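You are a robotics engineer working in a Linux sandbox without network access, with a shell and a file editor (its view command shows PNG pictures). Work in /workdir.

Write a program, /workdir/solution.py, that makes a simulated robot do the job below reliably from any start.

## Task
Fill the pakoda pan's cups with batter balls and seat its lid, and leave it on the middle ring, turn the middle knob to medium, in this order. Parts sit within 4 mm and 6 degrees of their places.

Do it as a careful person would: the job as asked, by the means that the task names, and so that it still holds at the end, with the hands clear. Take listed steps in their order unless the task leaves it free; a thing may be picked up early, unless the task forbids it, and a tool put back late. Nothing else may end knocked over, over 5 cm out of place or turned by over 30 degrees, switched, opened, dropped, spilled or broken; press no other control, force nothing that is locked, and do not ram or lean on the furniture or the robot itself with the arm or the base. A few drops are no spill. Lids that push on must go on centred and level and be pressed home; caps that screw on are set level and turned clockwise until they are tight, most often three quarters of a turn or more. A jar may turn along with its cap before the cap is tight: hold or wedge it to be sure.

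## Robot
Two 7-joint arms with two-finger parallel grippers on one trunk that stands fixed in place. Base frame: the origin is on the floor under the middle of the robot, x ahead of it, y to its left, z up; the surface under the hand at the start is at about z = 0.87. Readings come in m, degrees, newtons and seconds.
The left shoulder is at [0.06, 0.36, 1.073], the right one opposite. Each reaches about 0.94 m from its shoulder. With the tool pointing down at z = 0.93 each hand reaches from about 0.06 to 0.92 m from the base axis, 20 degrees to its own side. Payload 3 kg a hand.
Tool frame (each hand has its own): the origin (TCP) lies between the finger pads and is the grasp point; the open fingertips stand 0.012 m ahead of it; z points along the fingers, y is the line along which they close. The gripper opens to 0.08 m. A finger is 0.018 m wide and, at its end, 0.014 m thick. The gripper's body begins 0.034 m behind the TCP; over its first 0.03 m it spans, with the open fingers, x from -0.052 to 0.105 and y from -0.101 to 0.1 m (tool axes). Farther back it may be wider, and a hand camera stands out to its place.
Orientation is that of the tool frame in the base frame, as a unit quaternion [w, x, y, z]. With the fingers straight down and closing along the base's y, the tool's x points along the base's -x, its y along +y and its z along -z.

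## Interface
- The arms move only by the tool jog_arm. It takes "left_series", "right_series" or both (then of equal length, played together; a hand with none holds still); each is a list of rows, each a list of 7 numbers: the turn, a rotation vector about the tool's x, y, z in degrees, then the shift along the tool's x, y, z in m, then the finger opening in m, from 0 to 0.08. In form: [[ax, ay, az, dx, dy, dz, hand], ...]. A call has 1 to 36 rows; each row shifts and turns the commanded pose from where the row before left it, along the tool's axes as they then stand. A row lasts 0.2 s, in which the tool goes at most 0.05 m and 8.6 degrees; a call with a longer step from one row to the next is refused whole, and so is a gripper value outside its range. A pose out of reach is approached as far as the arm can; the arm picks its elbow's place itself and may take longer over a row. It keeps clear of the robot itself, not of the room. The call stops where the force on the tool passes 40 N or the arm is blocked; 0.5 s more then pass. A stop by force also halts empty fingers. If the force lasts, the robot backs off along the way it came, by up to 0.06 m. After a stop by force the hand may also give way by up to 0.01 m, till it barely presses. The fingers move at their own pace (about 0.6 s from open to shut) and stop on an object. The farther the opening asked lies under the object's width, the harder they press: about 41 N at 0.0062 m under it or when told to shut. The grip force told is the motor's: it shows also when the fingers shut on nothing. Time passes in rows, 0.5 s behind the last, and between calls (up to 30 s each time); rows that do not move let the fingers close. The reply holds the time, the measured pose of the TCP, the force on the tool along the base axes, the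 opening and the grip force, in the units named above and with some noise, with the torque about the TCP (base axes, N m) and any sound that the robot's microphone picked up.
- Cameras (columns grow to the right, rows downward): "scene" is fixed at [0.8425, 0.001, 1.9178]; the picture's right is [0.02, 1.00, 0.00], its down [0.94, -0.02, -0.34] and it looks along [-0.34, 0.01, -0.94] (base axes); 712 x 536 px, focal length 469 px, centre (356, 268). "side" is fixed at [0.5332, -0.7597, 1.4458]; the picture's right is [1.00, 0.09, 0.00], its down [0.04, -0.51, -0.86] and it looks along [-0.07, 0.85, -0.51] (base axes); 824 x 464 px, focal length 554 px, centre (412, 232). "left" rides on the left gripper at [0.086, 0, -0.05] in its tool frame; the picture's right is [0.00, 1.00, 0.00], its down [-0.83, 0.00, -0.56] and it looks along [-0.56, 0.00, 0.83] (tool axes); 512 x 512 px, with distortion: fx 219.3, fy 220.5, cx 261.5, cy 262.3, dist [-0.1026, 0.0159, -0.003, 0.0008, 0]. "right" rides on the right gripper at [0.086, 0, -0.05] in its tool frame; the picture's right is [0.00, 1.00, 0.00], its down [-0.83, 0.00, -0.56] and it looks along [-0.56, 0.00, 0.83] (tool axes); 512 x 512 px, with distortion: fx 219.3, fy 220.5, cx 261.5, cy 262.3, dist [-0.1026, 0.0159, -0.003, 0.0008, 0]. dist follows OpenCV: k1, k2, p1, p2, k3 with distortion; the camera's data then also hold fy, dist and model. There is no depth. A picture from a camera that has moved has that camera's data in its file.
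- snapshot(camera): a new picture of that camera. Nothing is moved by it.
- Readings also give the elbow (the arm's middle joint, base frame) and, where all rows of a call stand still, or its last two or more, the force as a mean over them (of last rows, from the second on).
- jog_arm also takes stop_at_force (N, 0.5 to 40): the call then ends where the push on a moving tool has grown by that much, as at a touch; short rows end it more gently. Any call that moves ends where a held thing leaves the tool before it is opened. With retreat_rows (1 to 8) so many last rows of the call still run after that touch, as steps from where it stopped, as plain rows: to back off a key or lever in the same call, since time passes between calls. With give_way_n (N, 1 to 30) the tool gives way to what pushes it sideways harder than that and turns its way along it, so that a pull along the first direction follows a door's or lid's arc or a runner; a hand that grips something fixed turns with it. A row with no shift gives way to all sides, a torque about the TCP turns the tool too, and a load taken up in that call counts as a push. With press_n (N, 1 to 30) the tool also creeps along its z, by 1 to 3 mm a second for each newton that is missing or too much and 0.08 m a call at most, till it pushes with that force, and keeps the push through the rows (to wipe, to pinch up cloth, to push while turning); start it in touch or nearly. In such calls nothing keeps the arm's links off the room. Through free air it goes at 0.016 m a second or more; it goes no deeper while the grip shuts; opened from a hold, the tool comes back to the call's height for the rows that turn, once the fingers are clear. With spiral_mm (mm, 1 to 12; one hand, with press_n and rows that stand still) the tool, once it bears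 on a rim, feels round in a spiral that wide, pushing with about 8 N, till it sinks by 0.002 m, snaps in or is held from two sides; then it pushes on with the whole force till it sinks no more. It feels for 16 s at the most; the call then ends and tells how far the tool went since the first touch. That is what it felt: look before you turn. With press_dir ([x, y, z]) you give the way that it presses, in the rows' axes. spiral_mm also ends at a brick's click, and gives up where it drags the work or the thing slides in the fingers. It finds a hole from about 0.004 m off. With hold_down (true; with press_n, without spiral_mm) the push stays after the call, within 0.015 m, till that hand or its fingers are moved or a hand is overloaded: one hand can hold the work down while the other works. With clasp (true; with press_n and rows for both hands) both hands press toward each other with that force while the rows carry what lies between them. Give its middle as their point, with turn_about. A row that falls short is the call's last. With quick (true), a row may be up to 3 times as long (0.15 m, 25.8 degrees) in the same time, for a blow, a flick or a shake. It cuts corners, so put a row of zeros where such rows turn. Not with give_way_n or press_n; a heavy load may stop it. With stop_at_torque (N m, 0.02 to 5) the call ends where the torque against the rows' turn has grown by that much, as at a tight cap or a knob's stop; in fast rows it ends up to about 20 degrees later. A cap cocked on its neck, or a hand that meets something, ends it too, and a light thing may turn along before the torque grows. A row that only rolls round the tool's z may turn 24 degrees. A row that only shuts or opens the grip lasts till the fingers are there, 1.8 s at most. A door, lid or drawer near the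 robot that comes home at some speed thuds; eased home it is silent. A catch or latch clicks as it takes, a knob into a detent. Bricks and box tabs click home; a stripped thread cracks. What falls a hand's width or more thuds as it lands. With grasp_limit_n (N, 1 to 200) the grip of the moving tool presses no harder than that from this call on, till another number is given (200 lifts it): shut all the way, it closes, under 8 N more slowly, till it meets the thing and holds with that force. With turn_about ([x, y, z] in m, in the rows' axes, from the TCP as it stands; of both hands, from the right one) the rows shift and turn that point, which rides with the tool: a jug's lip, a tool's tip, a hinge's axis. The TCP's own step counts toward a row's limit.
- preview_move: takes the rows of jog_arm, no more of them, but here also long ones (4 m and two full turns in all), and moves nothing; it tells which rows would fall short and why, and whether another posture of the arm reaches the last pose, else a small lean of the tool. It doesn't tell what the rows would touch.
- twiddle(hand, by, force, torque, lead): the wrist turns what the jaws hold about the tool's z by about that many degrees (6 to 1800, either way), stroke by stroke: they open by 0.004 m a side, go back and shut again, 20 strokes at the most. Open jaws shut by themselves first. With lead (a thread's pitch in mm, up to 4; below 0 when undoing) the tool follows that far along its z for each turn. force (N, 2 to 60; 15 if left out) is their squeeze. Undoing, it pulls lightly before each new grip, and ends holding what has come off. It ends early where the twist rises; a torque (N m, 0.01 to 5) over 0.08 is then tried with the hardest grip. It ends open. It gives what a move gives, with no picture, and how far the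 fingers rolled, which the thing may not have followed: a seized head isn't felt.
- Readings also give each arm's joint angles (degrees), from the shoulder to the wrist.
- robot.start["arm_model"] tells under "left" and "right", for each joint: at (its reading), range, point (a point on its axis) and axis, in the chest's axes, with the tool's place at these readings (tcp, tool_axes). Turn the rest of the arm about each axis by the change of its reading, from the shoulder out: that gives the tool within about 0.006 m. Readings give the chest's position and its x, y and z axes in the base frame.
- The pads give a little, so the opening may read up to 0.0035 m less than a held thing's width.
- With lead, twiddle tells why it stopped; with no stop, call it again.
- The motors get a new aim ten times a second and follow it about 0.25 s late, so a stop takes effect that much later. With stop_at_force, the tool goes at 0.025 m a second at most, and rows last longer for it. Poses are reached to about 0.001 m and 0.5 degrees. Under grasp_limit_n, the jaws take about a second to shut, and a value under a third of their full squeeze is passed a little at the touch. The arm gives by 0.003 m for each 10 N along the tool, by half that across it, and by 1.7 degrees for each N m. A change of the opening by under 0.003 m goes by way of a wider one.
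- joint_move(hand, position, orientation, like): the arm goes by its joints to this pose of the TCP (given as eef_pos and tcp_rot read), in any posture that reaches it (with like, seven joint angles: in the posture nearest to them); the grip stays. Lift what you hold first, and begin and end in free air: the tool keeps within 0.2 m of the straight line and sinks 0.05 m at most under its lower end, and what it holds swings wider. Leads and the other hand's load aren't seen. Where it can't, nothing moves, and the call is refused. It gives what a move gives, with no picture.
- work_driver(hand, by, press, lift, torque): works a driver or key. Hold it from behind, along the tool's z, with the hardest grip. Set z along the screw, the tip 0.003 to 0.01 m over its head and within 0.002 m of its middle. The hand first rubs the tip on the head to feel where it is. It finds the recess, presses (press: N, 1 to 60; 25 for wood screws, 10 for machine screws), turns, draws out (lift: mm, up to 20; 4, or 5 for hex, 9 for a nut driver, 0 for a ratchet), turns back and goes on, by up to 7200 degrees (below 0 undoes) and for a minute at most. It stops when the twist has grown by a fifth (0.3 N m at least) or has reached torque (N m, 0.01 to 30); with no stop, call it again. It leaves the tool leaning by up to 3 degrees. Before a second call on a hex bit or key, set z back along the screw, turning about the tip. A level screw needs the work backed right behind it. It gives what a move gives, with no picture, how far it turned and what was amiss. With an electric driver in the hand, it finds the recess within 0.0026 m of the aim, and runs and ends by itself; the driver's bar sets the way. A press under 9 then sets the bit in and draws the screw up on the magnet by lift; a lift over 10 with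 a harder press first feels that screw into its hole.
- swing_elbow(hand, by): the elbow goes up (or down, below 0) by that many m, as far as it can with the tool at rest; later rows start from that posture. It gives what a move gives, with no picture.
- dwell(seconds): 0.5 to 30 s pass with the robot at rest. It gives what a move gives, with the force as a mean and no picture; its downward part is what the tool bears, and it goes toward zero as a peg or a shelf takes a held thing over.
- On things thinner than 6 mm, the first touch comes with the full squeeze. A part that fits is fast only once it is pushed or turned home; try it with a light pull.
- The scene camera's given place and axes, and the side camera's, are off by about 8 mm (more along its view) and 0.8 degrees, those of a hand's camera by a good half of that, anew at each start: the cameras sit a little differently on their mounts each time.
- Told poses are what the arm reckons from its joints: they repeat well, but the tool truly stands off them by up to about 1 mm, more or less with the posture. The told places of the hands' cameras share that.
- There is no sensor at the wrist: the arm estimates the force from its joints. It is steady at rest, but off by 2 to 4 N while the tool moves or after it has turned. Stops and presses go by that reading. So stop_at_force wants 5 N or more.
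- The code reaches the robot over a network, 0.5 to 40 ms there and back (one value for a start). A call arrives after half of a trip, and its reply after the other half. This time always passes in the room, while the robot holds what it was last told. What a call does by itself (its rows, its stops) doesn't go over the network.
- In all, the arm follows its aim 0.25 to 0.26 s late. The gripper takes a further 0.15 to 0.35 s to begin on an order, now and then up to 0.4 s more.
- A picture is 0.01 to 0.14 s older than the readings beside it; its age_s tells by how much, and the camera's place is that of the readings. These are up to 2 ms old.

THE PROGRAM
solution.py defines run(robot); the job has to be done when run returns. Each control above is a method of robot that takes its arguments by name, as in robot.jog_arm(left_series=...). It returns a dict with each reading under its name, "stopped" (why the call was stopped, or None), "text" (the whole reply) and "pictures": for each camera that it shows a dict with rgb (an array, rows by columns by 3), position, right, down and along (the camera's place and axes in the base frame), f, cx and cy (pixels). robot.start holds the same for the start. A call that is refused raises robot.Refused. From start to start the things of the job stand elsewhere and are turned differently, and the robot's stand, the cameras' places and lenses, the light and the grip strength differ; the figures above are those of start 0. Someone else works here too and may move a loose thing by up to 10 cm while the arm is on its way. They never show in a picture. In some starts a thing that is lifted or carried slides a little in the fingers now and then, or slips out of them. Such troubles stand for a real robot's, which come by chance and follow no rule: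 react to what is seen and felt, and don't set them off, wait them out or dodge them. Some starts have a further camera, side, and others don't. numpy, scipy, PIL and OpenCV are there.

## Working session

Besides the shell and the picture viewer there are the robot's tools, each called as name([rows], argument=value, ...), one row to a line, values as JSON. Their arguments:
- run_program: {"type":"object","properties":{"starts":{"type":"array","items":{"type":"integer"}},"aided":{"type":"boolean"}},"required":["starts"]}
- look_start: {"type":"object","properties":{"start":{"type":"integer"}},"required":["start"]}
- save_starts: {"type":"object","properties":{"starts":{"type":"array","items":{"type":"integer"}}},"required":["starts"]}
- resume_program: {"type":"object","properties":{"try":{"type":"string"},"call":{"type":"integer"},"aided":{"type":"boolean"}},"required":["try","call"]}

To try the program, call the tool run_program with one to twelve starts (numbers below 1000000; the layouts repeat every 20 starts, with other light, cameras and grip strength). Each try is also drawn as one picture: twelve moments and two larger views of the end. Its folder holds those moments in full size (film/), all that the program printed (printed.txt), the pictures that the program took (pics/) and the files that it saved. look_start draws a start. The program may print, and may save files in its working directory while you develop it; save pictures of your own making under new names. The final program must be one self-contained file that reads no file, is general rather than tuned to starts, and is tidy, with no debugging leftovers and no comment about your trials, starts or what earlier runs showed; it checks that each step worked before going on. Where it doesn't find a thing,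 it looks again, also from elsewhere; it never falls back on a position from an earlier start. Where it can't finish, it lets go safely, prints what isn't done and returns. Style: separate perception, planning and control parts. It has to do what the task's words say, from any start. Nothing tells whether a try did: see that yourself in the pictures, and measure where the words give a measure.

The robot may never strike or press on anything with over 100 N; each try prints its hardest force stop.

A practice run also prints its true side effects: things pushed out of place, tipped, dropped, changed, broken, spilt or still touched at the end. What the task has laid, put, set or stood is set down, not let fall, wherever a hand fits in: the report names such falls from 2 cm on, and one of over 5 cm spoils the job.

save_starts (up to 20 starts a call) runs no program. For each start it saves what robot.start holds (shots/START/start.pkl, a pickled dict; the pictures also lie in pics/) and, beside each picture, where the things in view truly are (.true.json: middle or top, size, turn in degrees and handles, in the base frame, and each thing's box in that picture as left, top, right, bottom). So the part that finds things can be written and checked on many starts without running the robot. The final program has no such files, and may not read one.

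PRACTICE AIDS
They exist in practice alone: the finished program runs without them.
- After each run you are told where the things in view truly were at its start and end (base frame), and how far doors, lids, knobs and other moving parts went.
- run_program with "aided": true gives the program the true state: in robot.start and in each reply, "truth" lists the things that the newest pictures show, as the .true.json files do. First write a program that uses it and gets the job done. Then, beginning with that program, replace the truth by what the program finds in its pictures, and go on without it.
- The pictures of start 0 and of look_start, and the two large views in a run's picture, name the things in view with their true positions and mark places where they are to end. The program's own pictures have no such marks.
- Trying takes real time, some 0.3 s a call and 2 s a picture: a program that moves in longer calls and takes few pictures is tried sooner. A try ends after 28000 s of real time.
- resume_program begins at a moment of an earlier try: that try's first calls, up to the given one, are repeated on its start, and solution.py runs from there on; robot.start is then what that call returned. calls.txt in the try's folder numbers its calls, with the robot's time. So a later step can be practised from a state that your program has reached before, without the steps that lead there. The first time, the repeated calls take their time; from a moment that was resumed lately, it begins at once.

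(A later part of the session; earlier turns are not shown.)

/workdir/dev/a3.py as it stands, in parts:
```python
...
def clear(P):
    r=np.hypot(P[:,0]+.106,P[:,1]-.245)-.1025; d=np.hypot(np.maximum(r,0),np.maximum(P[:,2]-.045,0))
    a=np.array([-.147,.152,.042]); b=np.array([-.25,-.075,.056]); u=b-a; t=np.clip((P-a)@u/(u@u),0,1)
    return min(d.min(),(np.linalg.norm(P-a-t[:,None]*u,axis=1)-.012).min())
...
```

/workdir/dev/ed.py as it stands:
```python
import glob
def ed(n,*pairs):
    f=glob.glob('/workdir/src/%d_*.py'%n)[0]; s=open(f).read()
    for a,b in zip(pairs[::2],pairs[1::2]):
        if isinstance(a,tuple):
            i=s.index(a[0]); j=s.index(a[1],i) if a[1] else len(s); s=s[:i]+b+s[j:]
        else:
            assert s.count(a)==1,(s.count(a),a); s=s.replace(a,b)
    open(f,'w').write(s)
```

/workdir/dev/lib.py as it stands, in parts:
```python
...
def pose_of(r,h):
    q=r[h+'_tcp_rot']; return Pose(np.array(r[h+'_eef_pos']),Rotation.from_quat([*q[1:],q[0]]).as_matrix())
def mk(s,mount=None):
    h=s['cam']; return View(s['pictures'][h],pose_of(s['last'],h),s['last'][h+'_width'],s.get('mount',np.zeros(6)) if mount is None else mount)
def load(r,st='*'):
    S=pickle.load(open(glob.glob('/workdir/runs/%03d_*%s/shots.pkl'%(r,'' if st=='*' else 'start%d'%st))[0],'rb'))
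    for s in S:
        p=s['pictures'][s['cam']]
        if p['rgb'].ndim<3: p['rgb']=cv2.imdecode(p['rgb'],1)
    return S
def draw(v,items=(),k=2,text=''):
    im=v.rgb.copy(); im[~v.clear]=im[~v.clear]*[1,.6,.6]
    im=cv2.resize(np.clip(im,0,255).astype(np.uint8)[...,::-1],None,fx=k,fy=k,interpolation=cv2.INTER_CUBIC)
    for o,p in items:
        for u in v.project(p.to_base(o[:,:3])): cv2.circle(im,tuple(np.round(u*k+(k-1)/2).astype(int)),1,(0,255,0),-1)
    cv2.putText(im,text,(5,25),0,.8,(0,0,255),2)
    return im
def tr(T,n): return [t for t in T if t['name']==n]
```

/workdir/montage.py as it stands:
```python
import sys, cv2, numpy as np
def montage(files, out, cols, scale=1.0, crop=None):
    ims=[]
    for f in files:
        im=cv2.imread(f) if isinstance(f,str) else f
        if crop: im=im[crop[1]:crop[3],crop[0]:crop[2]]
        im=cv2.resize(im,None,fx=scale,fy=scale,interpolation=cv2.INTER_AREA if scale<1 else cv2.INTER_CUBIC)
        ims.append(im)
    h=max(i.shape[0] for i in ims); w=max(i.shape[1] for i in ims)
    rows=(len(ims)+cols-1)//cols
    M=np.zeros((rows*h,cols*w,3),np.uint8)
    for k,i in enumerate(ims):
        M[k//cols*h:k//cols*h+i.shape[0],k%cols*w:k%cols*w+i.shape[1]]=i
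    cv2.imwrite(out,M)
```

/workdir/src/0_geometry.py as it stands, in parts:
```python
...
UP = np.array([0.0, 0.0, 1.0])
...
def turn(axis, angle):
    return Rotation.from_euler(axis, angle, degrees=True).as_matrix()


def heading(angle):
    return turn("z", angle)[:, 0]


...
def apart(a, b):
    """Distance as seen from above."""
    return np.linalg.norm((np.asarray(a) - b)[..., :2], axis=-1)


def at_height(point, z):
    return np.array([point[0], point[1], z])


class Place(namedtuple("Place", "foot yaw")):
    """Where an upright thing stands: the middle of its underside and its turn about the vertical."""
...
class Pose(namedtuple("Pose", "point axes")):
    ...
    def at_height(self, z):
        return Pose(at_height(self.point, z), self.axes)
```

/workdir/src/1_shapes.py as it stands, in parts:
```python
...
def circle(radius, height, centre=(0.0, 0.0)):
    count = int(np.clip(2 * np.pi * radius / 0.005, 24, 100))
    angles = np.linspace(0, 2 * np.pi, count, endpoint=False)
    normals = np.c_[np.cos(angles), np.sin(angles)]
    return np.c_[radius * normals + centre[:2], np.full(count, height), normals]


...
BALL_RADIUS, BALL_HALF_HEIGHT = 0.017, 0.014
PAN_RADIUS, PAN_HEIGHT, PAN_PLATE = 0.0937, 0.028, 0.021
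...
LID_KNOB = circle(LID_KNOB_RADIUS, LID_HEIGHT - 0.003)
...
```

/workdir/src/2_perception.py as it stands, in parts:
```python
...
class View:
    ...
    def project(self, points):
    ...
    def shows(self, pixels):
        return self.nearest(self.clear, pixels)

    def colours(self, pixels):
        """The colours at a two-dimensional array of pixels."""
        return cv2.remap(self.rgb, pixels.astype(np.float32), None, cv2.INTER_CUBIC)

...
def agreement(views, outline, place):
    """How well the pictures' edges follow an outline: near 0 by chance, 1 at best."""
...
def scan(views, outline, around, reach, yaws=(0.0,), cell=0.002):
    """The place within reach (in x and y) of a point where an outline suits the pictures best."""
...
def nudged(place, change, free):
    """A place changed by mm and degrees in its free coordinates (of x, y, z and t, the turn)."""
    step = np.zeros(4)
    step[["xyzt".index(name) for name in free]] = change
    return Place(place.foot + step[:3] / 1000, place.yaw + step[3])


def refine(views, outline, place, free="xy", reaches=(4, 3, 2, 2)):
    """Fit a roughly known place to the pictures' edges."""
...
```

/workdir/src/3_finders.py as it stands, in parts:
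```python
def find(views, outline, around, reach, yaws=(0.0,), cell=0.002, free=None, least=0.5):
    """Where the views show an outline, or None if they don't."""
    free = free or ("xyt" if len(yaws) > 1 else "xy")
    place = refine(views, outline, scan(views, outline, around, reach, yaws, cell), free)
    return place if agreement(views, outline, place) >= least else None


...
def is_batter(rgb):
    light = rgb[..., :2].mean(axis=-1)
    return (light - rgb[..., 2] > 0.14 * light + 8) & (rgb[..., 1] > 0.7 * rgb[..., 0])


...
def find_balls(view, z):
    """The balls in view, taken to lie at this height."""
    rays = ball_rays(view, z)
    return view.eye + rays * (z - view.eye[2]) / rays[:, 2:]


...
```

View /workdir/v/a.png

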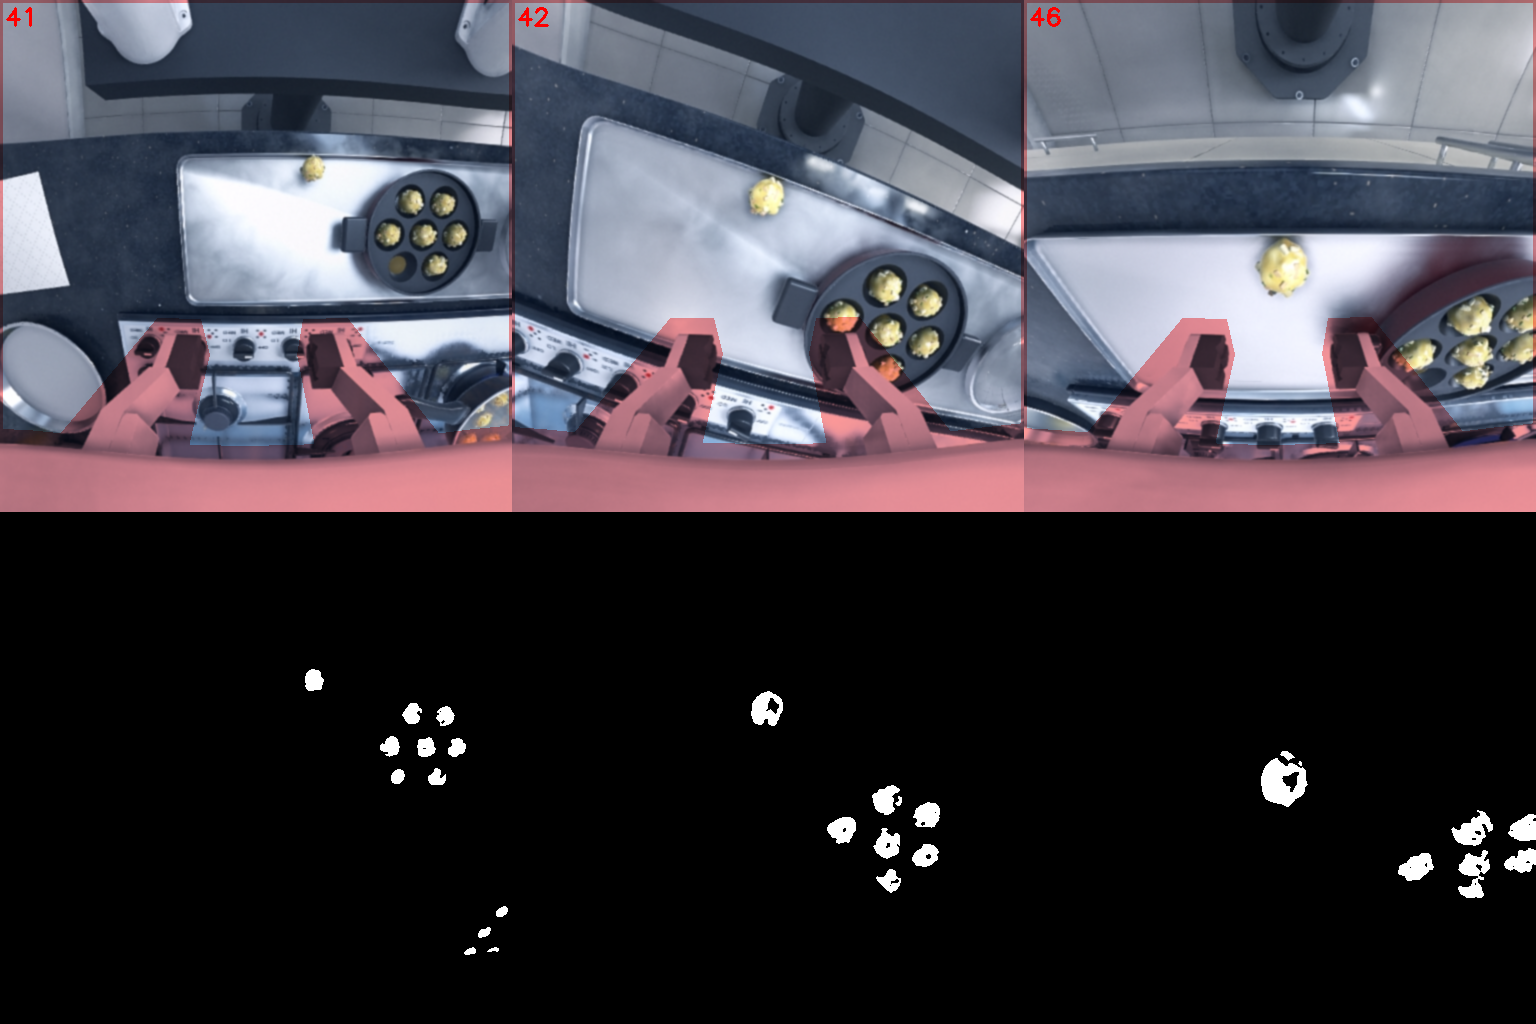

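```bash
cd /workdir/dev && python3 - <<'E'
from lib import *
S=load(11,17)
ims=[]
for i in (47,50,53,48,51,54):
    v=mk(S[i]); t=tr(S[i]['truth'],'glass lid')[0]; print(t)
    im=draw(v,k=2,text=str(i)); 
    ims.append(im[200:760,240:800] if i in (47,50,53) else cv2.resize(im[100:900,120:920],(560,560)))
montage(ims,'/workdir/v/a.png',3)
E
grep -n "empty_cups\|triangulate" ../runs/011_start17/log.txt | cut -c1-110
```

```text
{'name': 'glass lid', 'centre': [0.391, 0.371, 0.904], 'size': [0.177, 0.177, 0.06], 'yaw': -90.0, 'tilt': 0, 'foot_top_z': [0.874, 0.934]}
{'name': 'glass lid', 'centre': [0.4, 0.12, 0.925], 'size': [0.177, 0.177, 0.06], 'yaw': -91.0, 'tilt': 0, 'foot_top_z': [0.895, 0.955]}
{'name': 'glass lid', 'centre': [0.394, 0.118, 0.93], 'size': [0.177, 0.177, 0.06], 'yaw': -90.0, 'tilt': 3, 'foot_top_z': [0.894, 0.966]}
{'name': 'glass lid', 'centre': [0.391, 0.371, 0.904], 'size': [0.177, 0.177, 0.06], 'yaw': -90.0, 'tilt': 0, 'foot_top_z': [0.874, 0.934]}
{'name': 'glass lid', 'centre': [0.4, 0.12, 0.925], 'size': [0.177, 0.177, 0.06], 'yaw': -91.0, 'tilt': 0, 'foot_top_z': [0.895, 0.955]}
{'name': 'glass lid', 'centre': [0.394, 0.118, 0.93], 'size': [0.177, 0.177, 0.06], 'yaw': -90.0, 'tilt': 3, 'foot_top_z': [0.894, 0.966]}
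86:    empty_cups [0, 1, 2, 3, 4, 5, 6]
93:    triangulate_ball [ 0.4048 -0.0532  0.8874] err [-1.2 -1.2 -0.6] yaw 137.0 tilt 0
107:    triangulate_ball [ 0.4805 -0.0482  0.8869] err [-0.5 -1.2 -1.1] yaw -176.0 tilt 0
121:    triangulate_ball [ 0.3527 -0.0688  0.8875] err [-0.3  0.2 -0.5] yaw -90.0 tilt 0
135:    triangulate_ball [ 0.307  -0.1904  0.8864] err [-1.  -1.4 -1.6] yaw 157.0 tilt 0
149:    triangulate_ball None
154:    triangulate_ball None
159:    triangulate_ball None
164:    triangulate_ball None
168:    empty_cups [4, 5, 6]
175:    triangulate_ball [ 0.3898 -0.2138  0.8899] err [-2.2  0.2  1.9] yaw 73.0 tilt 0
191:    triangulate_ball [ 0.4461 -0.142   0.8869] err [-1.9  0.  -1.1] yaw 79.0 tilt 0
205:    triangulate_ball [ 0.3506 -0.289   0.8809] err [ 0.6 -0.  -3.1] yaw -144.0 tilt 0
218:    empty_cups []
```

View /workdir/v/a.png

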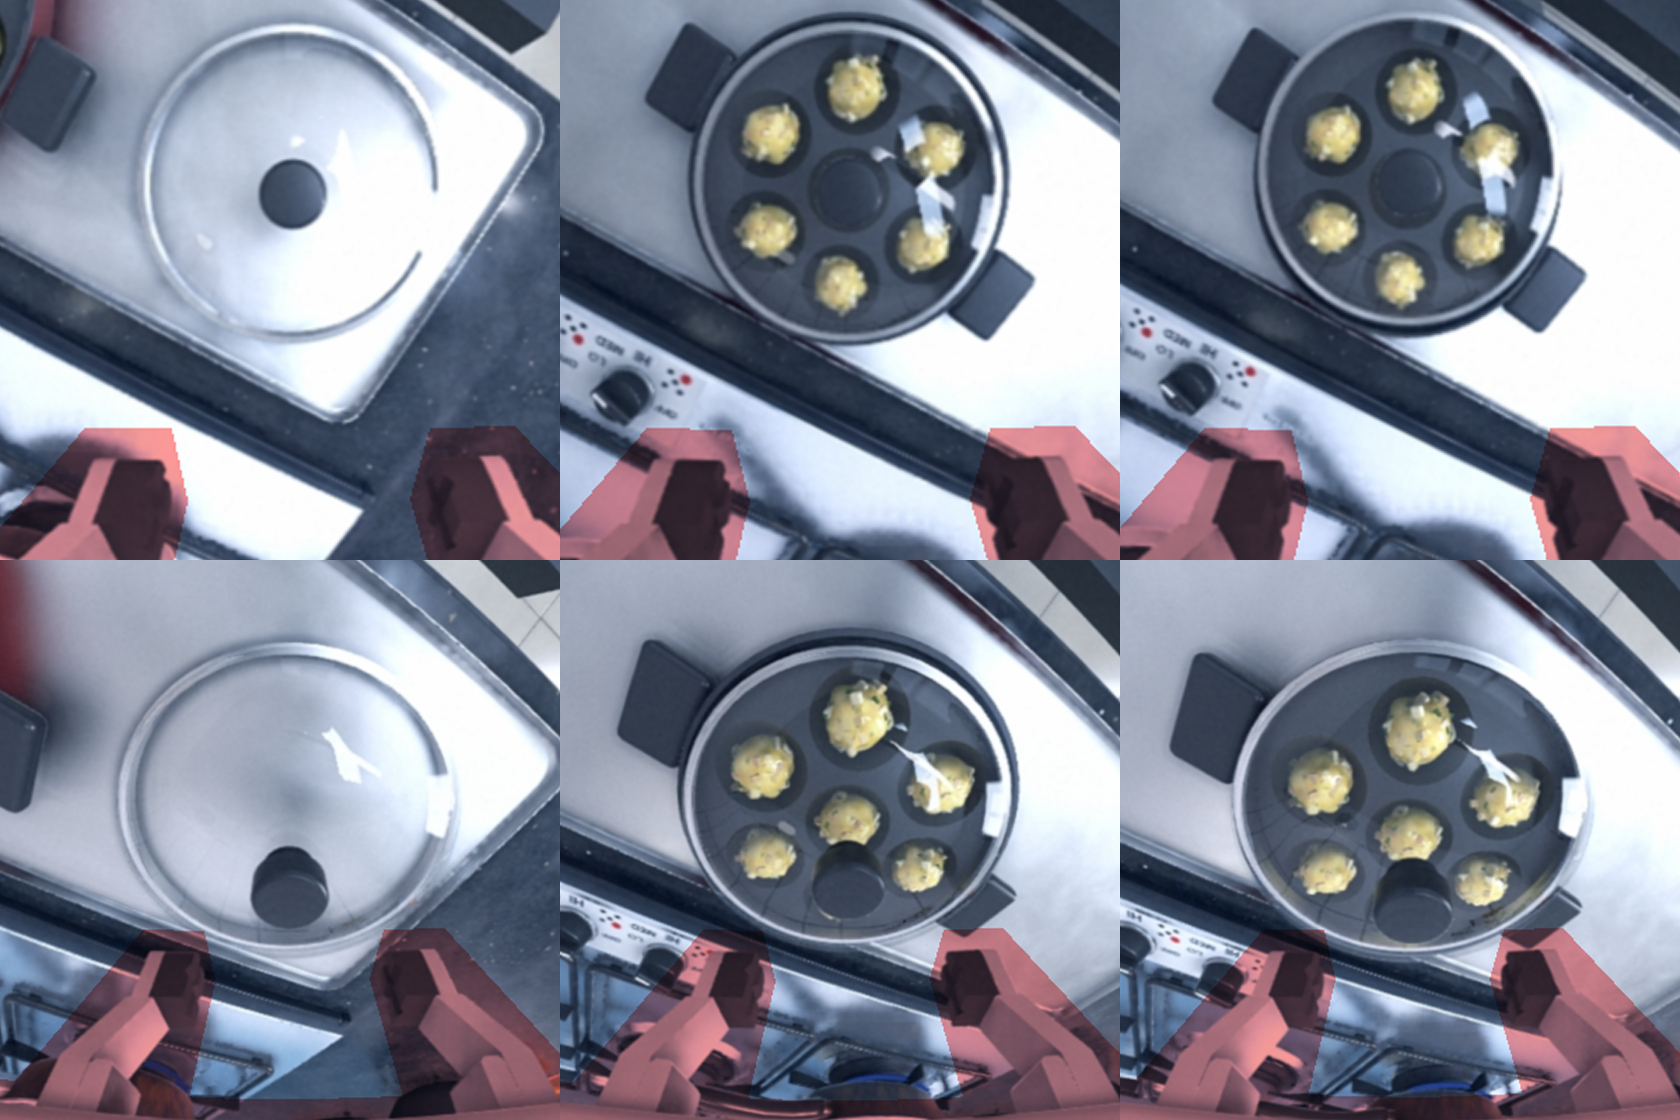

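```bash
cd /workdir/dev && ls ../shots/3/pics && python3 - <<'E'
from lib import *
montage([glob.glob('/workdir/shots/%d/pics/*right.png'%i)[0] for i in range(20)],'/workdir/v/a.png',5,0.55,crop=(0,0,512,440))
E
```

```text
000_left.json
000_left.png
000_left.true.json
000_right.json
000_right.png
000_right.true.json
000_scene.json
000_scene.png
000_scene.true.json
000_side.json
000_side.png
000_side.true.json
```

View /workdir/v/a.png

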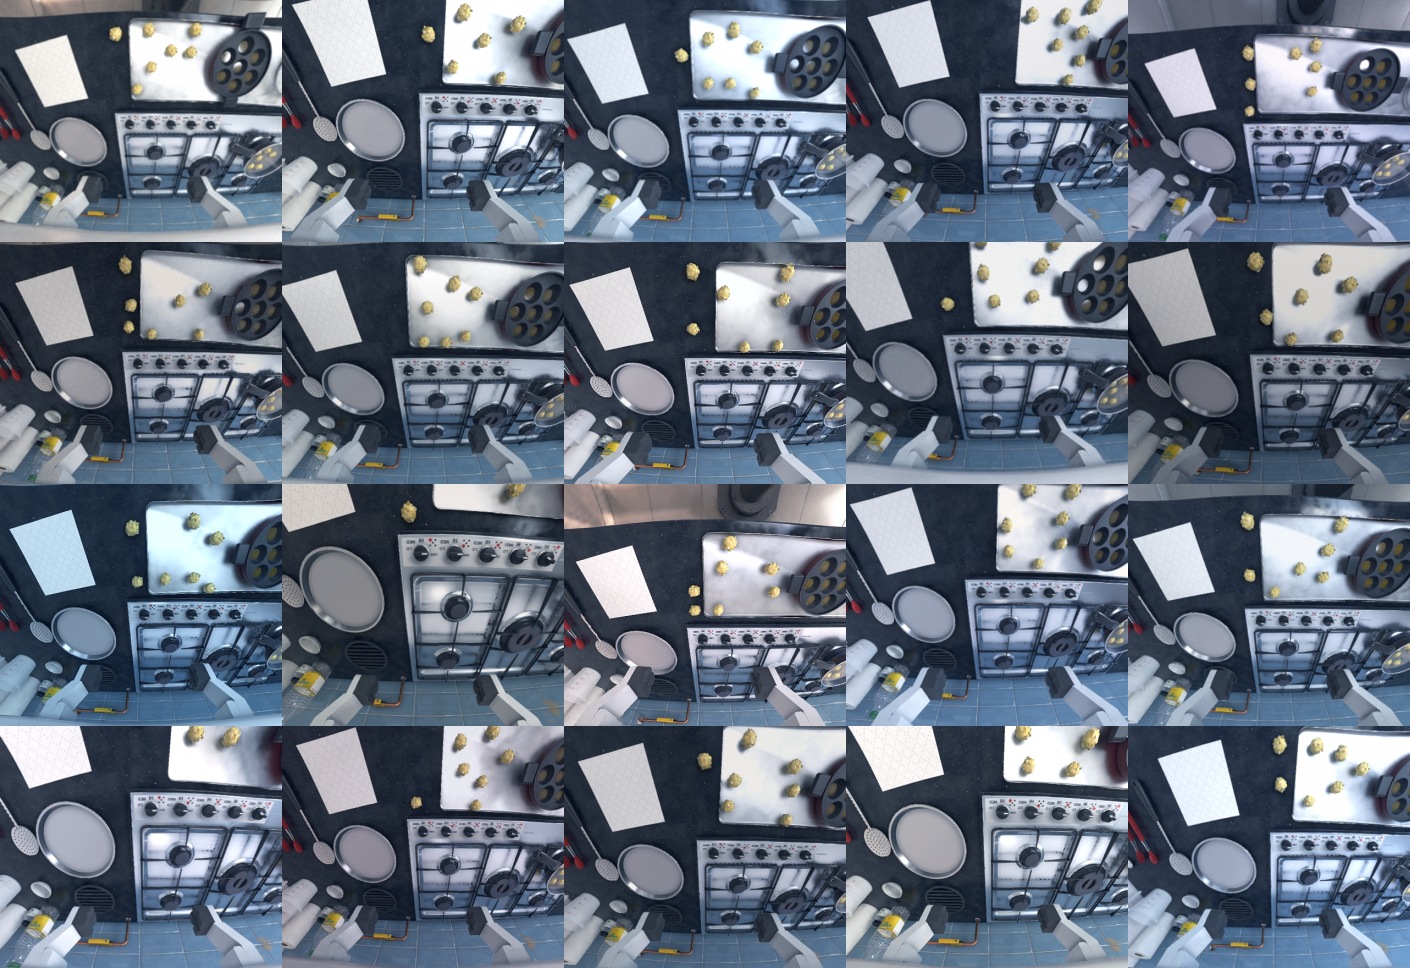

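```bash
cd /workdir/dev && cat > t8.py <<'E'
from lib import *
def views(runs):
    for r,st in runs:
        for i,s in enumerate(load(r,st)):
            if ('pick_ball' in s['tag'] or 'loose' in s['tag']) and i<52: yield (r,st,i),s
def yel(rgb): return (rgb[...,:2].min(-1)-rgb[...,2])/(rgb[...,:2].mean(-1)+40)
if __name__=='__main__':
  for r,st in [(8,1),(11,0),(11,3),(11,6),(11,17)]:
    B=[];G=[]
    for k,s in views([(r,st)]):
        v=mk(s); y=yel(v.rgb); yy,xx=np.mgrid[:512,:512]
        for t in tr(s['truth'],'batter ball'):
            c=np.array(t['centre'])
            if c[2]>0.891: continue
            u=v.project(c); rad=219*0.016/np.linalg.norm(c-v.eye)
            d=np.hypot(xx-u[0],yy-u[1])
            if not v.clear[d<2*rad].all() or (d<rad).sum()<20 or np.hypot(*(u-256))>130: continue
            B.append(np.percentile(y[d<0.85*rad],(5,25,50,90))); G.append(np.percentile(y[(d>1.35*rad)&(d<1.8*rad)],(50,90,99)))
    B=np.array(B);G=np.array(G); print(r,st,len(B),'ball min',B.min(0).round(2),'med',np.median(B,0).round(2),'ground med',np.median(G,0).round(2),'max',G.max(0).round(2))
  for i in range(20):
    o=[]
    for c in ('left','right'):
        rgb=cv2.GaussianBlur(cv2.imread('/workdir/shots/%d/pics/000_%s.png'%(i,c))[...,::-1].astype(np.float32),(0,0),.7)
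        y=yel(rgb); m=(rgb.mean(2)>110)&(y<0.15); m[250:]=0
        o.append(np.percentile(y[m],(50,95)).round(3))
    print(i,*o,end=' | ')
E
python3 t8.py
```

```text
8 1 15 ball min [0.09 0.18 0.22 0.27] med [0.15 0.2  0.25 0.29] ground med [-0.11 -0.07 -0.02] max [-0.01  0.03  0.18]
11 0 38 ball min [0.14 0.22 0.25 0.29] med [0.21 0.25 0.28 0.32] ground med [-0.03 -0.    0.04] max [0.01 0.12 0.16]
11 3 53 ball min [0.03 0.11 0.17 0.25] med [0.12 0.18 0.22 0.28] ground med [-0.13 -0.05 -0.01] max [-0.    0.02  0.19]
11 6 52 ball min [0.14 0.2  0.23 0.27] med [0.17 0.22 0.25 0.29] ground med [-0.06 -0.02 -0.01] max [-0.    0.05  0.11]
11 17 49 ball min [0.07 0.13 0.18 0.24] med [0.15 0.2  0.24 0.28] ground med [-0.07 -0.01  0.01] max [0.01 0.04 0.09]
0 [-0.071 -0.   ] [-0.007  0.025] | 1 [-0.051  0.009] [-0.031  0.   ] | 2 [-0.225 -0.052] [-0.109 -0.   ] | 3 [-0.077  0.   ] [-0.066 -0.01 ] | 4 [-0.111  0.012] [-0.114 -0.017] | 5 [-0.119 -0.033] [-0.048  0.014] | 6 [-0.112 -0.006] [-0.025 -0.   ] | 7 [-0.05   0.008] [-0.033 -0.007] | 8 [-0.135 -0.001] [-0.051  0.   ] | 9 [-0.171  0.   ] [-0.025  0.009] | 10 [-0.163 -0.013] [-0.202 -0.071] | 11 [-0.103 -0.003] [-0.036  0.019] | 12 [-0.092 -0.041] [-0.009  0.027] | 13 [-0.161  0.   ] [-0.072  0.005] | 14 [-0.208 -0.057] [-0.125 -0.028] | 15 [-0.267 -0.005] [-0.093 -0.   ] | 16 [-0.09  -0.006] [-0.059 -0.027] | 17 [-0.153  0.   ] [-0.024  0.009] | 18 [-0.071  0.058] [-0.03   0.007] | 19 [-0.167  0.   ] [-0.075  0.001] | 
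```

```bash
cd /workdir/dev && python3 - <<'E'
from ed import ed
ed(3,("def is_batter","def find_balls"),'''def is_batter(rgb):
    return rgb[..., :2].min(axis=-1) - rgb[..., 2] > YEL * (rgb[..., :2].mean(axis=-1) + 40)


def ball_rays(view, z):
    """The lines of sight to round yellow blobs that would have a ball's size at about this height."""
    size = view.focal[0] * BALL_RADIUS / (view.eye[2] - z)
    brush = cv2.getStructuringElement(cv2.MORPH_ELLIPSE, (2 * int(0.2 * size) + 1,) * 2)
    blobs = ndimage.binary_fill_holes(ndimage.binary_closing(is_batter(view.rgb) & view.clear, brush))
    depth = ndimage.distance_transform_edt(blobs)
    border = np.argwhere(depth == 1)[:, ::-1]
    rays = []
    while depth.max() > 0.4 * size:
        _, radius, _, middle = cv2.minMaxLoc(depth)
        cv2.circle(depth, middle, int(1.5 * radius) + 1, 0, cv2.FILLED)
        rim = view.rays(border[apart(border, middle) < 1.5 * radius + 1])
        axis = np.linalg.lstsq(rim, np.ones(len(rim)), rcond=None)[0]
        ray = axis / np.linalg.norm(axis)
        radii = np.linalg.norm(np.cross(rim, ray), axis=1) * (z - view.eye[2]) / ray[2]
        if 0.7 < radii.mean() / BALL_RADIUS < 1.35:
            rays.append(ray)
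    return np.reshape(rays, (-1, 3))


''')
ed(0,"from scipy import fft\n","from scipy import fft, ndimage\n")
E
cat > t9.py <<'E'
import lib
from lib import *
from t8 import views
runs=eval(sys.argv[1]); D=[(k,s,mk(s)) for k,s in views(runs)]
for lib.YEL in eval(sys.argv[2]):
    E=[];miss=[];false=[]
    for k,s,v in D:
        rays=ball_rays(v,0.888); T=[np.array(t['centre']) for t in tr(s['truth'],'batter ball')]
        pan=[np.array(t['centre']) for t in s['truth'] if t['name'] in('pakoda pan','frying pan')]
        for c in T:
            if c[2]>0.891 or not v.shows(v.project(c+circle(0.025,0)[:,:3])).all() or apart(c,v.eye)>1.0*(v.eye[2]-c[2]): continue
            e=min([np.linalg.norm(np.cross(c-v.eye,r)) for r in rays],default=1)
            if e>0.005: miss.append((k,round(e,4)))
            else: E.append(e)
        for b in find_balls(v,0.888):
            if min([apart(b,c) for c in T],default=1)>0.02 and min([apart(b,c) for c in pan],default=1)>0.12 and b[0]<0.7: false.append((k,b.round(2).tolist()))
    print(lib.YEL,len(E),(np.percentile(E,(50,90,100))*1000).round(1),'miss',miss,'false',len(false),false[:5])
E
python3 t9.py "[(8,1),(11,0),(11,3),(11,6),(11,17)]" "(0.05,0.07,0.09,0.11,0.13)"
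```

```text
0.05 300 [1.5 2.7 4.5] miss [] false 31 [((8, 1, 15), [0.31, -0.07, 0.89]), ((8, 1, 23), [0.31, -0.13, 0.89]), ((8, 1, 33), [0.3, 0.09, 0.89]), ((8, 1, 33), [0.3, 0.1, 0.89]), ((8, 1, 35), [0.29, -0.31, 0.89])]
0.07 300 [1.5 2.6 3.9] miss [] false 5 [((8, 1, 13), [0.3, 0.09, 0.89]), ((8, 1, 23), [0.31, -0.13, 0.89]), ((8, 1, 37), [0.31, -0.26, 0.89]), ((11, 0, 18), [0.24, -0.02, 0.89]), ((11, 0, 18), [0.24, -0.19, 0.89])]
0.09 300 [1.4 2.5 3.8] miss [] false 8 [((8, 1, 13), [0.3, -0.03, 0.89]), ((8, 1, 13), [0.3, 0.03, 0.89]), ((8, 1, 13), [0.3, 0.07, 0.89]), ((8, 1, 13), [0.29, -0.0, 0.89]), ((8, 1, 13), [0.3, 0.0, 0.89])]
0.11 300 [1.4 2.5 3.9] miss [] false 0 []
0.13 300 [1.4 2.5 4. ] miss [] false 0 []
```

```bash
cd /workdir/dev && python3 - <<'E'
from ed import ed
ed(3,"> YEL * (","> 0.11 * (",
'''        rim = view.rays(border[apart(border, middle) < 1.5 * radius + 1])
''','''        rim = view.rays(border[apart(border, middle) < 1.5 * radius + 1])
''',
'''        if 0.7 < radii.mean() / BALL_RADIUS < 1.35:''','''        if len(rim) > 3.5 * radius and 0.7 < radii.mean() / BALL_RADIUS < 1.35:''',
'''        if np.linalg.norm(ends[0] - ends[1]) < 0.005 and -0.012 < ends[0, 2] - rough[2] < 0.035:
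            return ends.mean(axis=0)''','''        if np.linalg.norm(ends[0] - ends[1]) < 0.007 and -0.014 < ends[1, 2] - rough[2] < 0.035:
            return ends[1]''')
ed(0,("class Place","class Pose"),'''class Place(namedtuple("Place", "foot yaw tilt", defaults=[(0.0, 0.0)])):
    """Where a thing stands: the middle of its underside, its turn, and its tilt about x and y."""

    @property
    def axes(self):
        return Rotation.from_rotvec([*self.tilt, 0.0], degrees=True).as_matrix() @ turn("z", self.yaw)

    def to_base(self, points):
        return np.asarray(points) @ self.axes.T + self.foot

    def to_own(self, points):
        return (np.asarray(points) - self.foot) @ self.axes


''')
ed(2,("def nudged","def refine"),'''def nudged(place, change, free):
    """A place changed by mm and degrees in its free coordinates: x, y, z, the turn t, the tilts a, b."""
    step = np.zeros(6)
    step[["xyztab".index(name) for name in free]] = change
    return Place(place.foot + step[:3] / 1000, place.yaw + step[3], place.tilt + step[4:])


''')
E
cat > t10.py <<'E'
from lib import *
# radial profiles of the seated lid, unrolled
ims=[]
for r,st,idx in [(11,17,(50,51)),(11,0,(42,43)),(11,17,(53,54)),(11,17,(47,48))]:
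    S=load(r,st)
    for i in idx:
        s=S[i]; v=mk(s); t=tr(s['truth'],'glass lid')[0]; c=np.array(t['centre'])-0.03*UP
        a=np.radians(np.arange(0,360,1.0)); rad=np.arange(0.07,0.105,0.00025)
        P=np.dstack([rad[:,None]*np.cos(a),rad[:,None]*np.sin(a),np.full((len(rad),len(a)),0.0105)])+c
        im=np.clip(v.colours(v.project(P)),0,255).astype(np.uint8)[...,::-1].copy()
        for R in (0.0837,0.088): im[int(round((R-0.07)/0.00025)),::6]=(0,0,255)
        ims.append(im)
montage(ims,'/workdir/v/a.png',2,1.8)
E
python3 t10.py; python3 t9.py "[(8,1),(11,0),(11,3),(11,6),(11,17)]" "(0.11,)"
```

```text
0.11 300 [1.4 2.5 3.9] miss [] false 0 []
```

View /workdir/v/a.png

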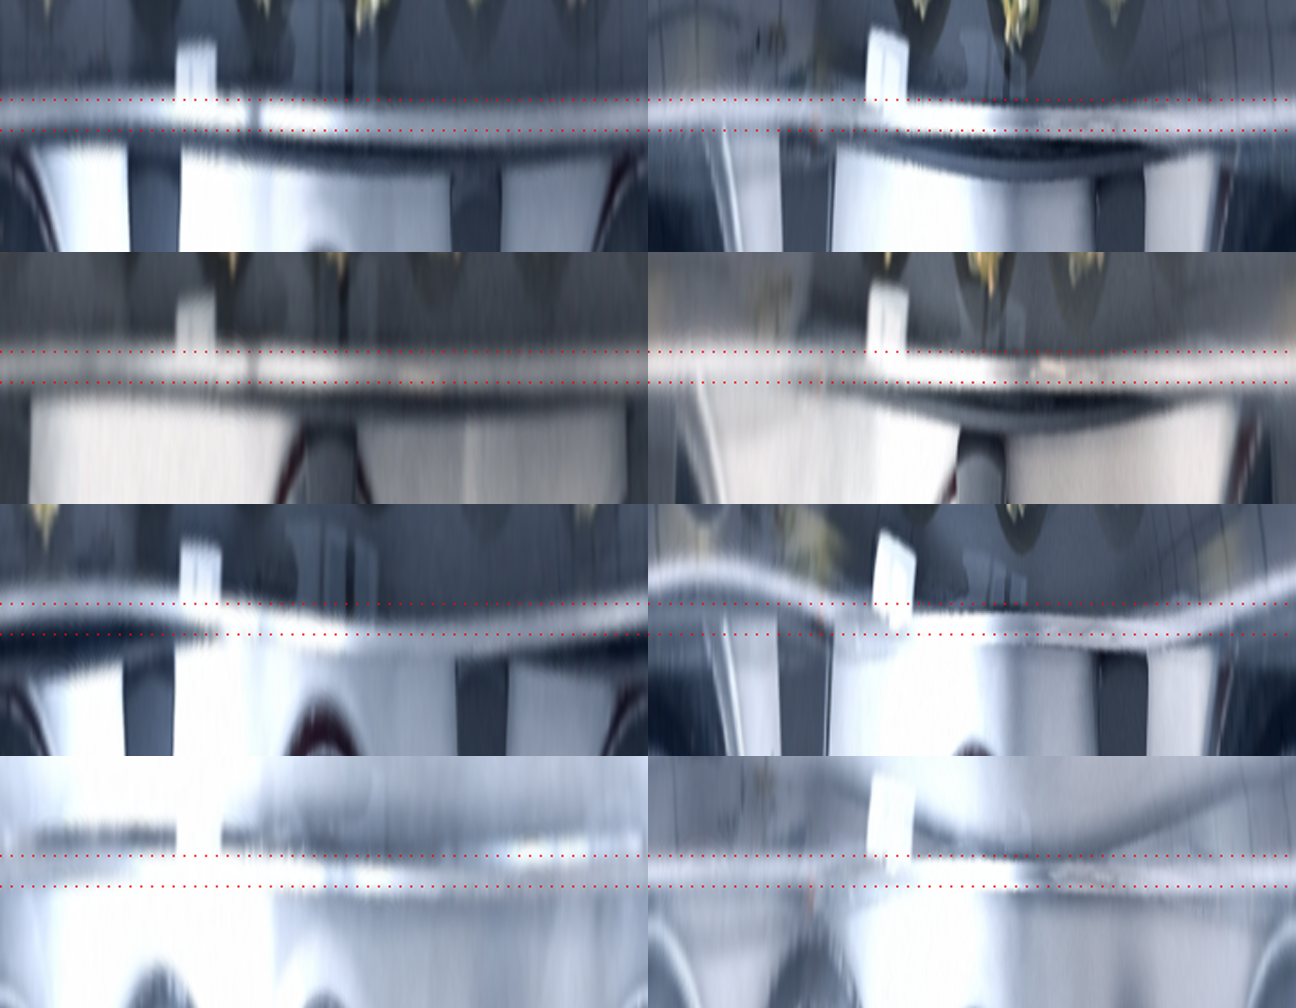

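```bash
cd /workdir/dev && cat > t11.py <<'E'
from lib import *
def pairs(runs):
    for r,st in runs:
        S=load(r,st); I=[i for i,s in enumerate(S) if 'sight_lid' in s['tag']]
        for i in I:
            if i+1 in I and abs(pose_of(S[i+1]['last'],'left').axes[2,2])>0.99 and abs(pose_of(S[i]['last'],'left').axes[2,2])<0.99:
                yield (r,st,i),[mk(S[i]),mk(S[i+1])],tr(S[i]['truth'],'glass lid')[0],(tr(S[i]['truth'],'pakoda pan') or [None])[0]
if __name__=='__main__':
  for k,V,t,p in pairs([(8,1),(11,0),(11,17)]):
    c=np.array(t['centre']); on=c[2]>0.92
    print(k,t['centre'],t['tilt'],end=' ')
    for B in (np.vstack([circle(0.0888,0.0105),circle(0.0829,0.0105)]),np.vstack([circle(0.0888,0.0095),circle(0.0829,0.0105)]),circle(0.0829,0.0105)):
        B2=np.vstack([circle(0.0888,0.0105),circle(0.0829,0.0105)])
        pl=scan(V[:1],B2,at_height(c,0.895 if on else 0.874)+[.003,.002,0],0.02,cell=0.001)
        pl=refine(V[:1],B,pl,'xy')
        pl=refine(V,B,pl,'xyzab',reaches=(3,3,2,2,2,2))
        print('|',((pl.to_base([0,0,0.03])-c)*1000).round(1),'%.1f'%np.hypot(*pl.tilt),[round(float(agreement([v],B,pl)),2) for v in V],end='')
    print()
E
python3 t11.py
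```

```text
(11, 0, 39) [0.381, 0.337, 0.904] 0 | [ 1.3 -2.9 -0.4] 2.2 [0.79, 0.72]| [ 1.4 -3.3 -0.1] 1.8 [0.79, 0.72]| [-1.4 -1.1  0.8] 0.6 [0.73, 0.9]
(11, 0, 42) [0.39, 0.097, 0.925] 0 | [ 0.2 -0.5  0.1] 0.4 [0.97, 0.87]| [ 0.  -0.   0.6] 0.7 [0.97, 0.88]| [-1.4 -1.2  1. ] 0.5 [0.98, 0.94]
(11, 0, 45) [0.39, 0.096, 0.925] 0 | [ 0.5  0.1 -0.1] 0.3 [0.96, 0.84]| [0.3 0.7 0.6] 0.6 [0.97, 0.89]| [-1.  -0.6  1. ] 0.5 [0.98, 0.94]
(11, 0, 48) [0.39, 0.096, 0.925] 0 | [-0.   0.1 -0.4] 0.9 [0.95, 0.88]| [ 0.1 -0.1  0.5] 0.6 [0.96, 0.88]| [-1.3 -1.4  0.8] 0.6 [0.98, 0.95]
(11, 0, 51) [0.388, 0.096, 0.925] 0 | [ 0.4  0.3 -0.3] 0.8 [0.98, 0.87]| [0.6 0.1 0.5] 0.5 [0.98, 0.88]| [-0.8 -1.1  1. ] 0.5 [0.97, 0.92]
(11, 0, 53) [0.388, 0.096, 0.925] 0 | [ 0.6  0.3 -0.3] 0.8 [0.98, 0.87]| [0.6 0.2 0.5] 0.6 [0.98, 0.88]| [-0.7 -1.   1. ] 0.5 [0.98, 0.95]
(11, 0, 56) [0.389, 0.095, 0.925] 0 | [ 0.7  0.4 -0.3] 0.9 [0.98, 0.87]| [0.7 0.2 0.6] 0.7 [0.98, 0.89]| [-0.7 -1.1  0.9] 0.5 [0.98, 0.94]
(11, 17, 47) [0.391, 0.371, 0.904] 0 | [ 2.3 -5.4 -0.1] 0.4 [0.77, 0.72]| [ 2.5 -5.2  0.5] 0.1 [0.77, 0.74]| [-0.9 -1.4  2.2] 0.2 [0.72, 0.9]
(11, 17, 50) [0.4, 0.12, 0.925] 0 | [ 0.2 -0.   0.7] 1.2 [0.96, 0.87]| [-1.1 -2.1  0.5] 0.9 [0.98, 0.89]| [-1.3 -1.5  1.9] 0.1 [0.97, 0.95]
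(11, 17, 53) [0.394, 0.118, 0.93] 3 | [ 1.  -2.7 -5.1] 0.3 [0.76, 0.67]| [ 0.9 -2.4 -4.6] 0.4 [0.76, 0.71]| [ 0.8 -2.1 -3.4] 0.5 [0.57, 0.57]
(11, 17, 55) [0.394, 0.118, 0.93] 3 | [ 1.5 -3.2 -5.1] 0.6 [0.77, 0.66]| [ 1.6 -3.1 -4.5] 0.5 [0.75, 0.7]| [ 0.6 -6.5 -7.6] 3.3 [0.59, 0.74]
(11, 17, 57) [0.394, 0.118, 0.93] 3 | [ 1.1 -3.1 -5.2] 0.2 [0.75, 0.71]| [ 1.5 -3.  -4.2] 0.6 [0.72, 0.7]| [ 1.8 -1.  -2.1] 2.3 [0.61, 0.59]
(11, 17, 60) [0.4, 0.12, 0.925] 0 | [0.7 0.1 0.6] 1.1 [0.96, 0.84]| [ 1.  -0.4  1. ] 0.6 [0.97, 0.88]| [-0.5 -1.4  1.9] 0.2 [0.97, 0.95]
(11, 17, 63) [0.394, 0.117, 0.93] 3 | [ 1.2 -3.4 -4.6] 0.1 [0.74, 0.7]| [ 0.1 -4.5 -4.9] 1.0 [0.75, 0.71]| [ 0.6 -3.7 -3.2] 1.1 [0.61, 0.66]
(11, 17, 66) [0.4, 0.121, 0.925] 0 | [0.1 0.2 0.9] 1.1 [0.95, 0.85]| [ 0.4 -0.2  1.6] 0.8 [0.95, 0.87]| [-1.2 -1.3  2.3] 0.1 [0.97, 0.93]
```

```bash
cd /workdir/dev && cat > t12.py <<'E'
from lib import *
from t11 import pairs
W=np.vstack([circle(0.0885,0.0100),circle(0.0831,0.0105)])
L2=np.vstack([W]+3*[LID_KNOB])
def fit_lid(views, rough):
    rng=np.random.default_rng(0)
    best=refine(views,L2,rough,'xyz')
    tries=[best]
    for lift,tilt in product((-0.004,0.004),[(0,0)]+[a*heading(b)[:2] for a in (3,8) for b in range(0,360,60)]):
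        tries.append(refine(views,L2,Place(rough.foot+lift*UP,0,tilt),'xyzab',reaches=(6,4,3,2,2)))
    return max(tries,key=lambda p:agreement(views,L2,p))
for k,V,t,p in pairs([(11,0),(11,17)]):
    if k in [(11,0,48),(11,0,51),(11,0,53)]: continue
    c=np.array(t['centre'])
    t0=time.time()
    tries = [find(V[:1], L2, at_height(c+[.02,.03,0], 0.874 + lift), 0.14, free="xyz",least=0.3) for lift in (0.0, 0.01, PAN_PLATE, PAN_HEIGHT)]
    r = max(filter(None, tries), key=lambda place: agreement(V[:1], L2, place), default=None)
    t1=time.time()
    pl=fit_lid(V,r)
    print(k,t['tilt'],((r.to_base([0,0,0.03])-c)*1000).round(1),'|',((pl.to_base([0,0,0.03])-c)*1000).round(1),np.round(pl.tilt,1),[round(float(agreement([v],L2,pl)),2) for v in V],round(t1-t0,1),round(time.time()-t1,1))
E
python3 t12.py
```

```text
(11, 0, 39) 0 [-0.2  0.3 -0.9] | [ 0.1  0.  -1.4] [-0.3  1.4] [0.83, 0.76] 0.4 3.6
(11, 0, 42) 0 [-0.1  1.   4.4] | [-1.  -0.9 -0. ] [ 0.1 -0.6] [0.8, 0.87] 0.4 3.8
(11, 0, 45) 0 [ 0.1 -0.1  0.3] | [ 0.3 -0.4  0.3] [0.3 0.2] [0.84, 0.85] 0.3 3.2
(11, 0, 56) 0 [0.9 2.4 7.6] | [ 1.5 -0.4  0.9] [-0.2  1.4] [0.86, 0.76] 0.4 4.1
(11, 17, 47) 0 [-0.2 -0.8  0.7] | [-0.1 -0.6  0.4] [ 0.1 -0.1] [0.82, 0.81] 0.4 3.3
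(11, 17, 50) 0 [-0.8  0.9  6.7] | [ 0.8 -1.1  1.4] [-0.1  1.4] [0.87, 0.77] 0.4 3.7
(11, 17, 53) 3 [-1.6 -2.2  1.2] | [ 0.9 -1.6  0.8] [-1.   3.2] [0.77, 0.77] 0.4 3.0
(11, 17, 55) 3 [-1.4 -2.2  0.9] | [ 0.5 -0.4  0.3] [-1.7  2.7] [0.82, 0.78] 0.4 4.0
(11, 17, 57) 3 [-1.7 -1.8  1.1] | [ 0.3 -0.5  0.1] [-1.6  2.5] [0.81, 0.76] 0.4 3.7
(11, 17, 60) 0 [ 0.5 -1.1  1. ] | [ 1.7 -1.3  0.9] [0.4 1.5] [0.88, 0.78] 0.4 3.7
(11, 17, 63) 3 [1.7 0.7 2.3] | [ 2.  -0.2  6.1] [-0.9  1.7] [0.8, 0.61] 0.4 3.7
(11, 17, 66) 0 [ 1.7 -3.   8.3] | [ 0.9 -1.3  1.8] [0.5 1.3] [0.83, 0.82] 0.4 3.7
```

```bash
cd /workdir/dev && cat > t12.py <<'E'
from lib import *
from t11 import pairs
from scipy.optimize import differential_evolution
import scipy; print(scipy.__version__)
FLIP=[1,1,1,-1,-1]
W=np.vstack([circle(0.0885,0.0100)*FLIP,circle(0.0831,0.0105)])
L2=np.vstack([W]+3*[LID_KNOB])
def fit_by_contrast(views, outline, rough, reach=(12,12,12,10,10),seed=0):
    outline=outline[::2]
    across=0.002*np.c_[outline[:,3:],np.zeros(len(outline))]
    probes=np.vstack([outline[:,:3]+across,outline[:,:3]-across])
    def loss(ch):
        tilts=Rotation.from_rotvec(np.c_[ch[3],ch[4],0*ch[4]],degrees=True).as_matrix()
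        pts=rough.foot+ch[:3].T[:,None]/1000+probes@tilts.transpose(0,2,1)
        tot=0
        for v in views:
            b,d=np.split(v.colours(v.project(pts)).mean(axis=2),2,axis=1)
            tot=tot+np.tanh(K*(d-b)/(d+b+20)).mean(axis=1)
        return tot/len(views)
    f=differential_evolution(loss,[(-r,r) for r in reach],vectorized=True,updating='deferred',polish=False,popsize=30,maxiter=60,tol=0.002,seed=seed)
    return nudged(rough,f.x,'xyzab'),-f.fun
for k,V,t,p in pairs([(11,0),(11,17)]):
    if k in [(11,0,48),(11,0,51),(11,0,53)]: continue
    c=np.array(t['centre'])
    tries = [find(V[:1], L2, at_height(c+[.02,.03,0], 0.874 + lift), 0.14, free="xyz",least=0.3) for lift in (0.0, 0.01, PAN_PLATE, PAN_HEIGHT)]
    r = max(filter(None, tries), key=lambda place: agreement(V[:1], L2, place), default=None)
    print(k,t['tilt'],end='')
    for K in (2,5,10):
        t1=time.time()
        pl,sc=fit_by_contrast(V,L2,r,seed=K)
        print(' |',((pl.to_base([0,0,0.03])-c)*1000).round(1),np.round(pl.tilt,1),round(sc,2),[round(float(agreement([v],L2,pl)),2) for v in V],end='')
    print(round(time.time()-t1,1))
E
python3 t12.py
```

```text
1.16.1
(11, 0, 39) 0 | [-0.6 -0.1 -0.6] [ 0.5 -0.3] 0.27 [0.79, 0.76] | [-0.9  0.1 -0.7] [ 0.4 -0.8] 0.48 [0.78, 0.76] | [-1.4  0.1 -1. ] [ 0.5 -1.3] 0.61 [0.75, 0.74]0.5
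(11, 0, 42) 0 | [-1.9 -0.7 -0.8] [-0.1 -1.6] 0.46 [0.76, 0.82] | [-3.2 -2.5 -2.4] [ 1.9 -3.4] 0.73 [0.8, 0.71] | [-3.4 -2.6 -2.8] [ 2.2 -3.6] 0.85 [0.8, 0.69]0.5
(11, 0, 45) 0 | [-1.6 -0.2 -0.9] [ 0.2 -1.8] 0.46 [0.77, 0.78] | [-2.8 -1.9 -2.2] [ 2.  -3.2] 0.73 [0.79, 0.72] | [-3.  -2.1 -2.7] [ 2.3 -3.6] 0.84 [0.78, 0.7]0.5
(11, 0, 56) 0 | [-1.  -1.3 -0.9] [ 0.7 -1.4] 0.46 [0.8, 0.82] | [-2.3 -2.2 -2.4] [ 1.7 -3.1] 0.75 [0.81, 0.74] | [-2.3 -2.2 -2.8] [ 1.8 -3.1] 0.86 [0.8, 0.74]0.4
(11, 17, 47) 0 | [-1.  -0.7 -0.1] [ 0.5 -0.6] 0.29 [0.8, 0.74] | [-1.2 -0.5 -0.1] [ 0.2 -0.7] 0.51 [0.78, 0.72] | [-1.4 -0.2 -0.3] [-0. -1.] 0.65 [0.77, 0.65]0.5
(11, 17, 50) 0 | [-1.6 -0.4 -0.2] [-0.6 -1.2] 0.49 [0.81, 0.77] | [-1.8 -0.2 -0.2] [-0.8 -1.2] 0.74 [0.8, 0.75] | [-1.7  0.2 -0.6] [-1.  -1.5] 0.82 [0.81, 0.74]0.6
(11, 17, 53) 3 | [ 0.6 -1.9 -0.1] [-0.5  2.8] 0.4 [0.75, 0.73] | [-0.4 -1.2 -0.8] [-0.8  1.8] 0.63 [0.82, 0.69] | [-0.3  0.  -0.9] [-1.6  1.5] 0.73 [0.79, 0.63]0.6
(11, 17, 55) 3 | [ 0.7 -1.8 -0.2] [-0.6  2.8] 0.4 [0.79, 0.8] | [-0.2 -2.9 -1.7] [0.5 1.6] 0.63 [0.76, 0.64] | [-0.2 -2.8 -1.7] [0.6 1.6] 0.74 [0.76, 0.64]0.6
(11, 17, 57) 3 | [-0.1 -1.7 -0.8] [-0.4  2.1] 0.4 [0.79, 0.68] | [-0.1 -1.8 -1.3] [-0.2  1.9] 0.63 [0.77, 0.62] | [-0.6 -2.4 -1.6] [0.4 1.5] 0.74 [0.76, 0.63]0.6
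(11, 17, 60) 0 | [-0.8 -0.2 -0.1] [-0.7 -1.3] 0.49 [0.78, 0.77] | [-2.4 -2.5 -1.9] [ 1.6 -3.3] 0.74 [0.81, 0.68] | [-2.5 -2.6 -2.2] [ 1.8 -3.3] 0.84 [0.8, 0.69]0.8
(11, 17, 63) 3 | [-0.2 -1.7 -0.1] [-1.3  1.8] 0.4 [0.76, 0.64] | [-0.2 -1.9 -0.6] [-1.1  1.5] 0.62 [0.75, 0.65] | [-0.1 -1.9 -0.6] [-1.1  1.5] 0.73 [0.76, 0.66]0.4
(11, 17, 66) 0 | [-1.6 -0.3  0.5] [-0.7 -1.4] 0.5 [0.83, 0.75] | [-2.  -0.2  0.6] [-1.  -1.4] 0.74 [0.84, 0.72] | [-3.1 -2.1 -1.4] [ 1.2 -2.7] 0.82 [0.8, 0.7]0.6
```

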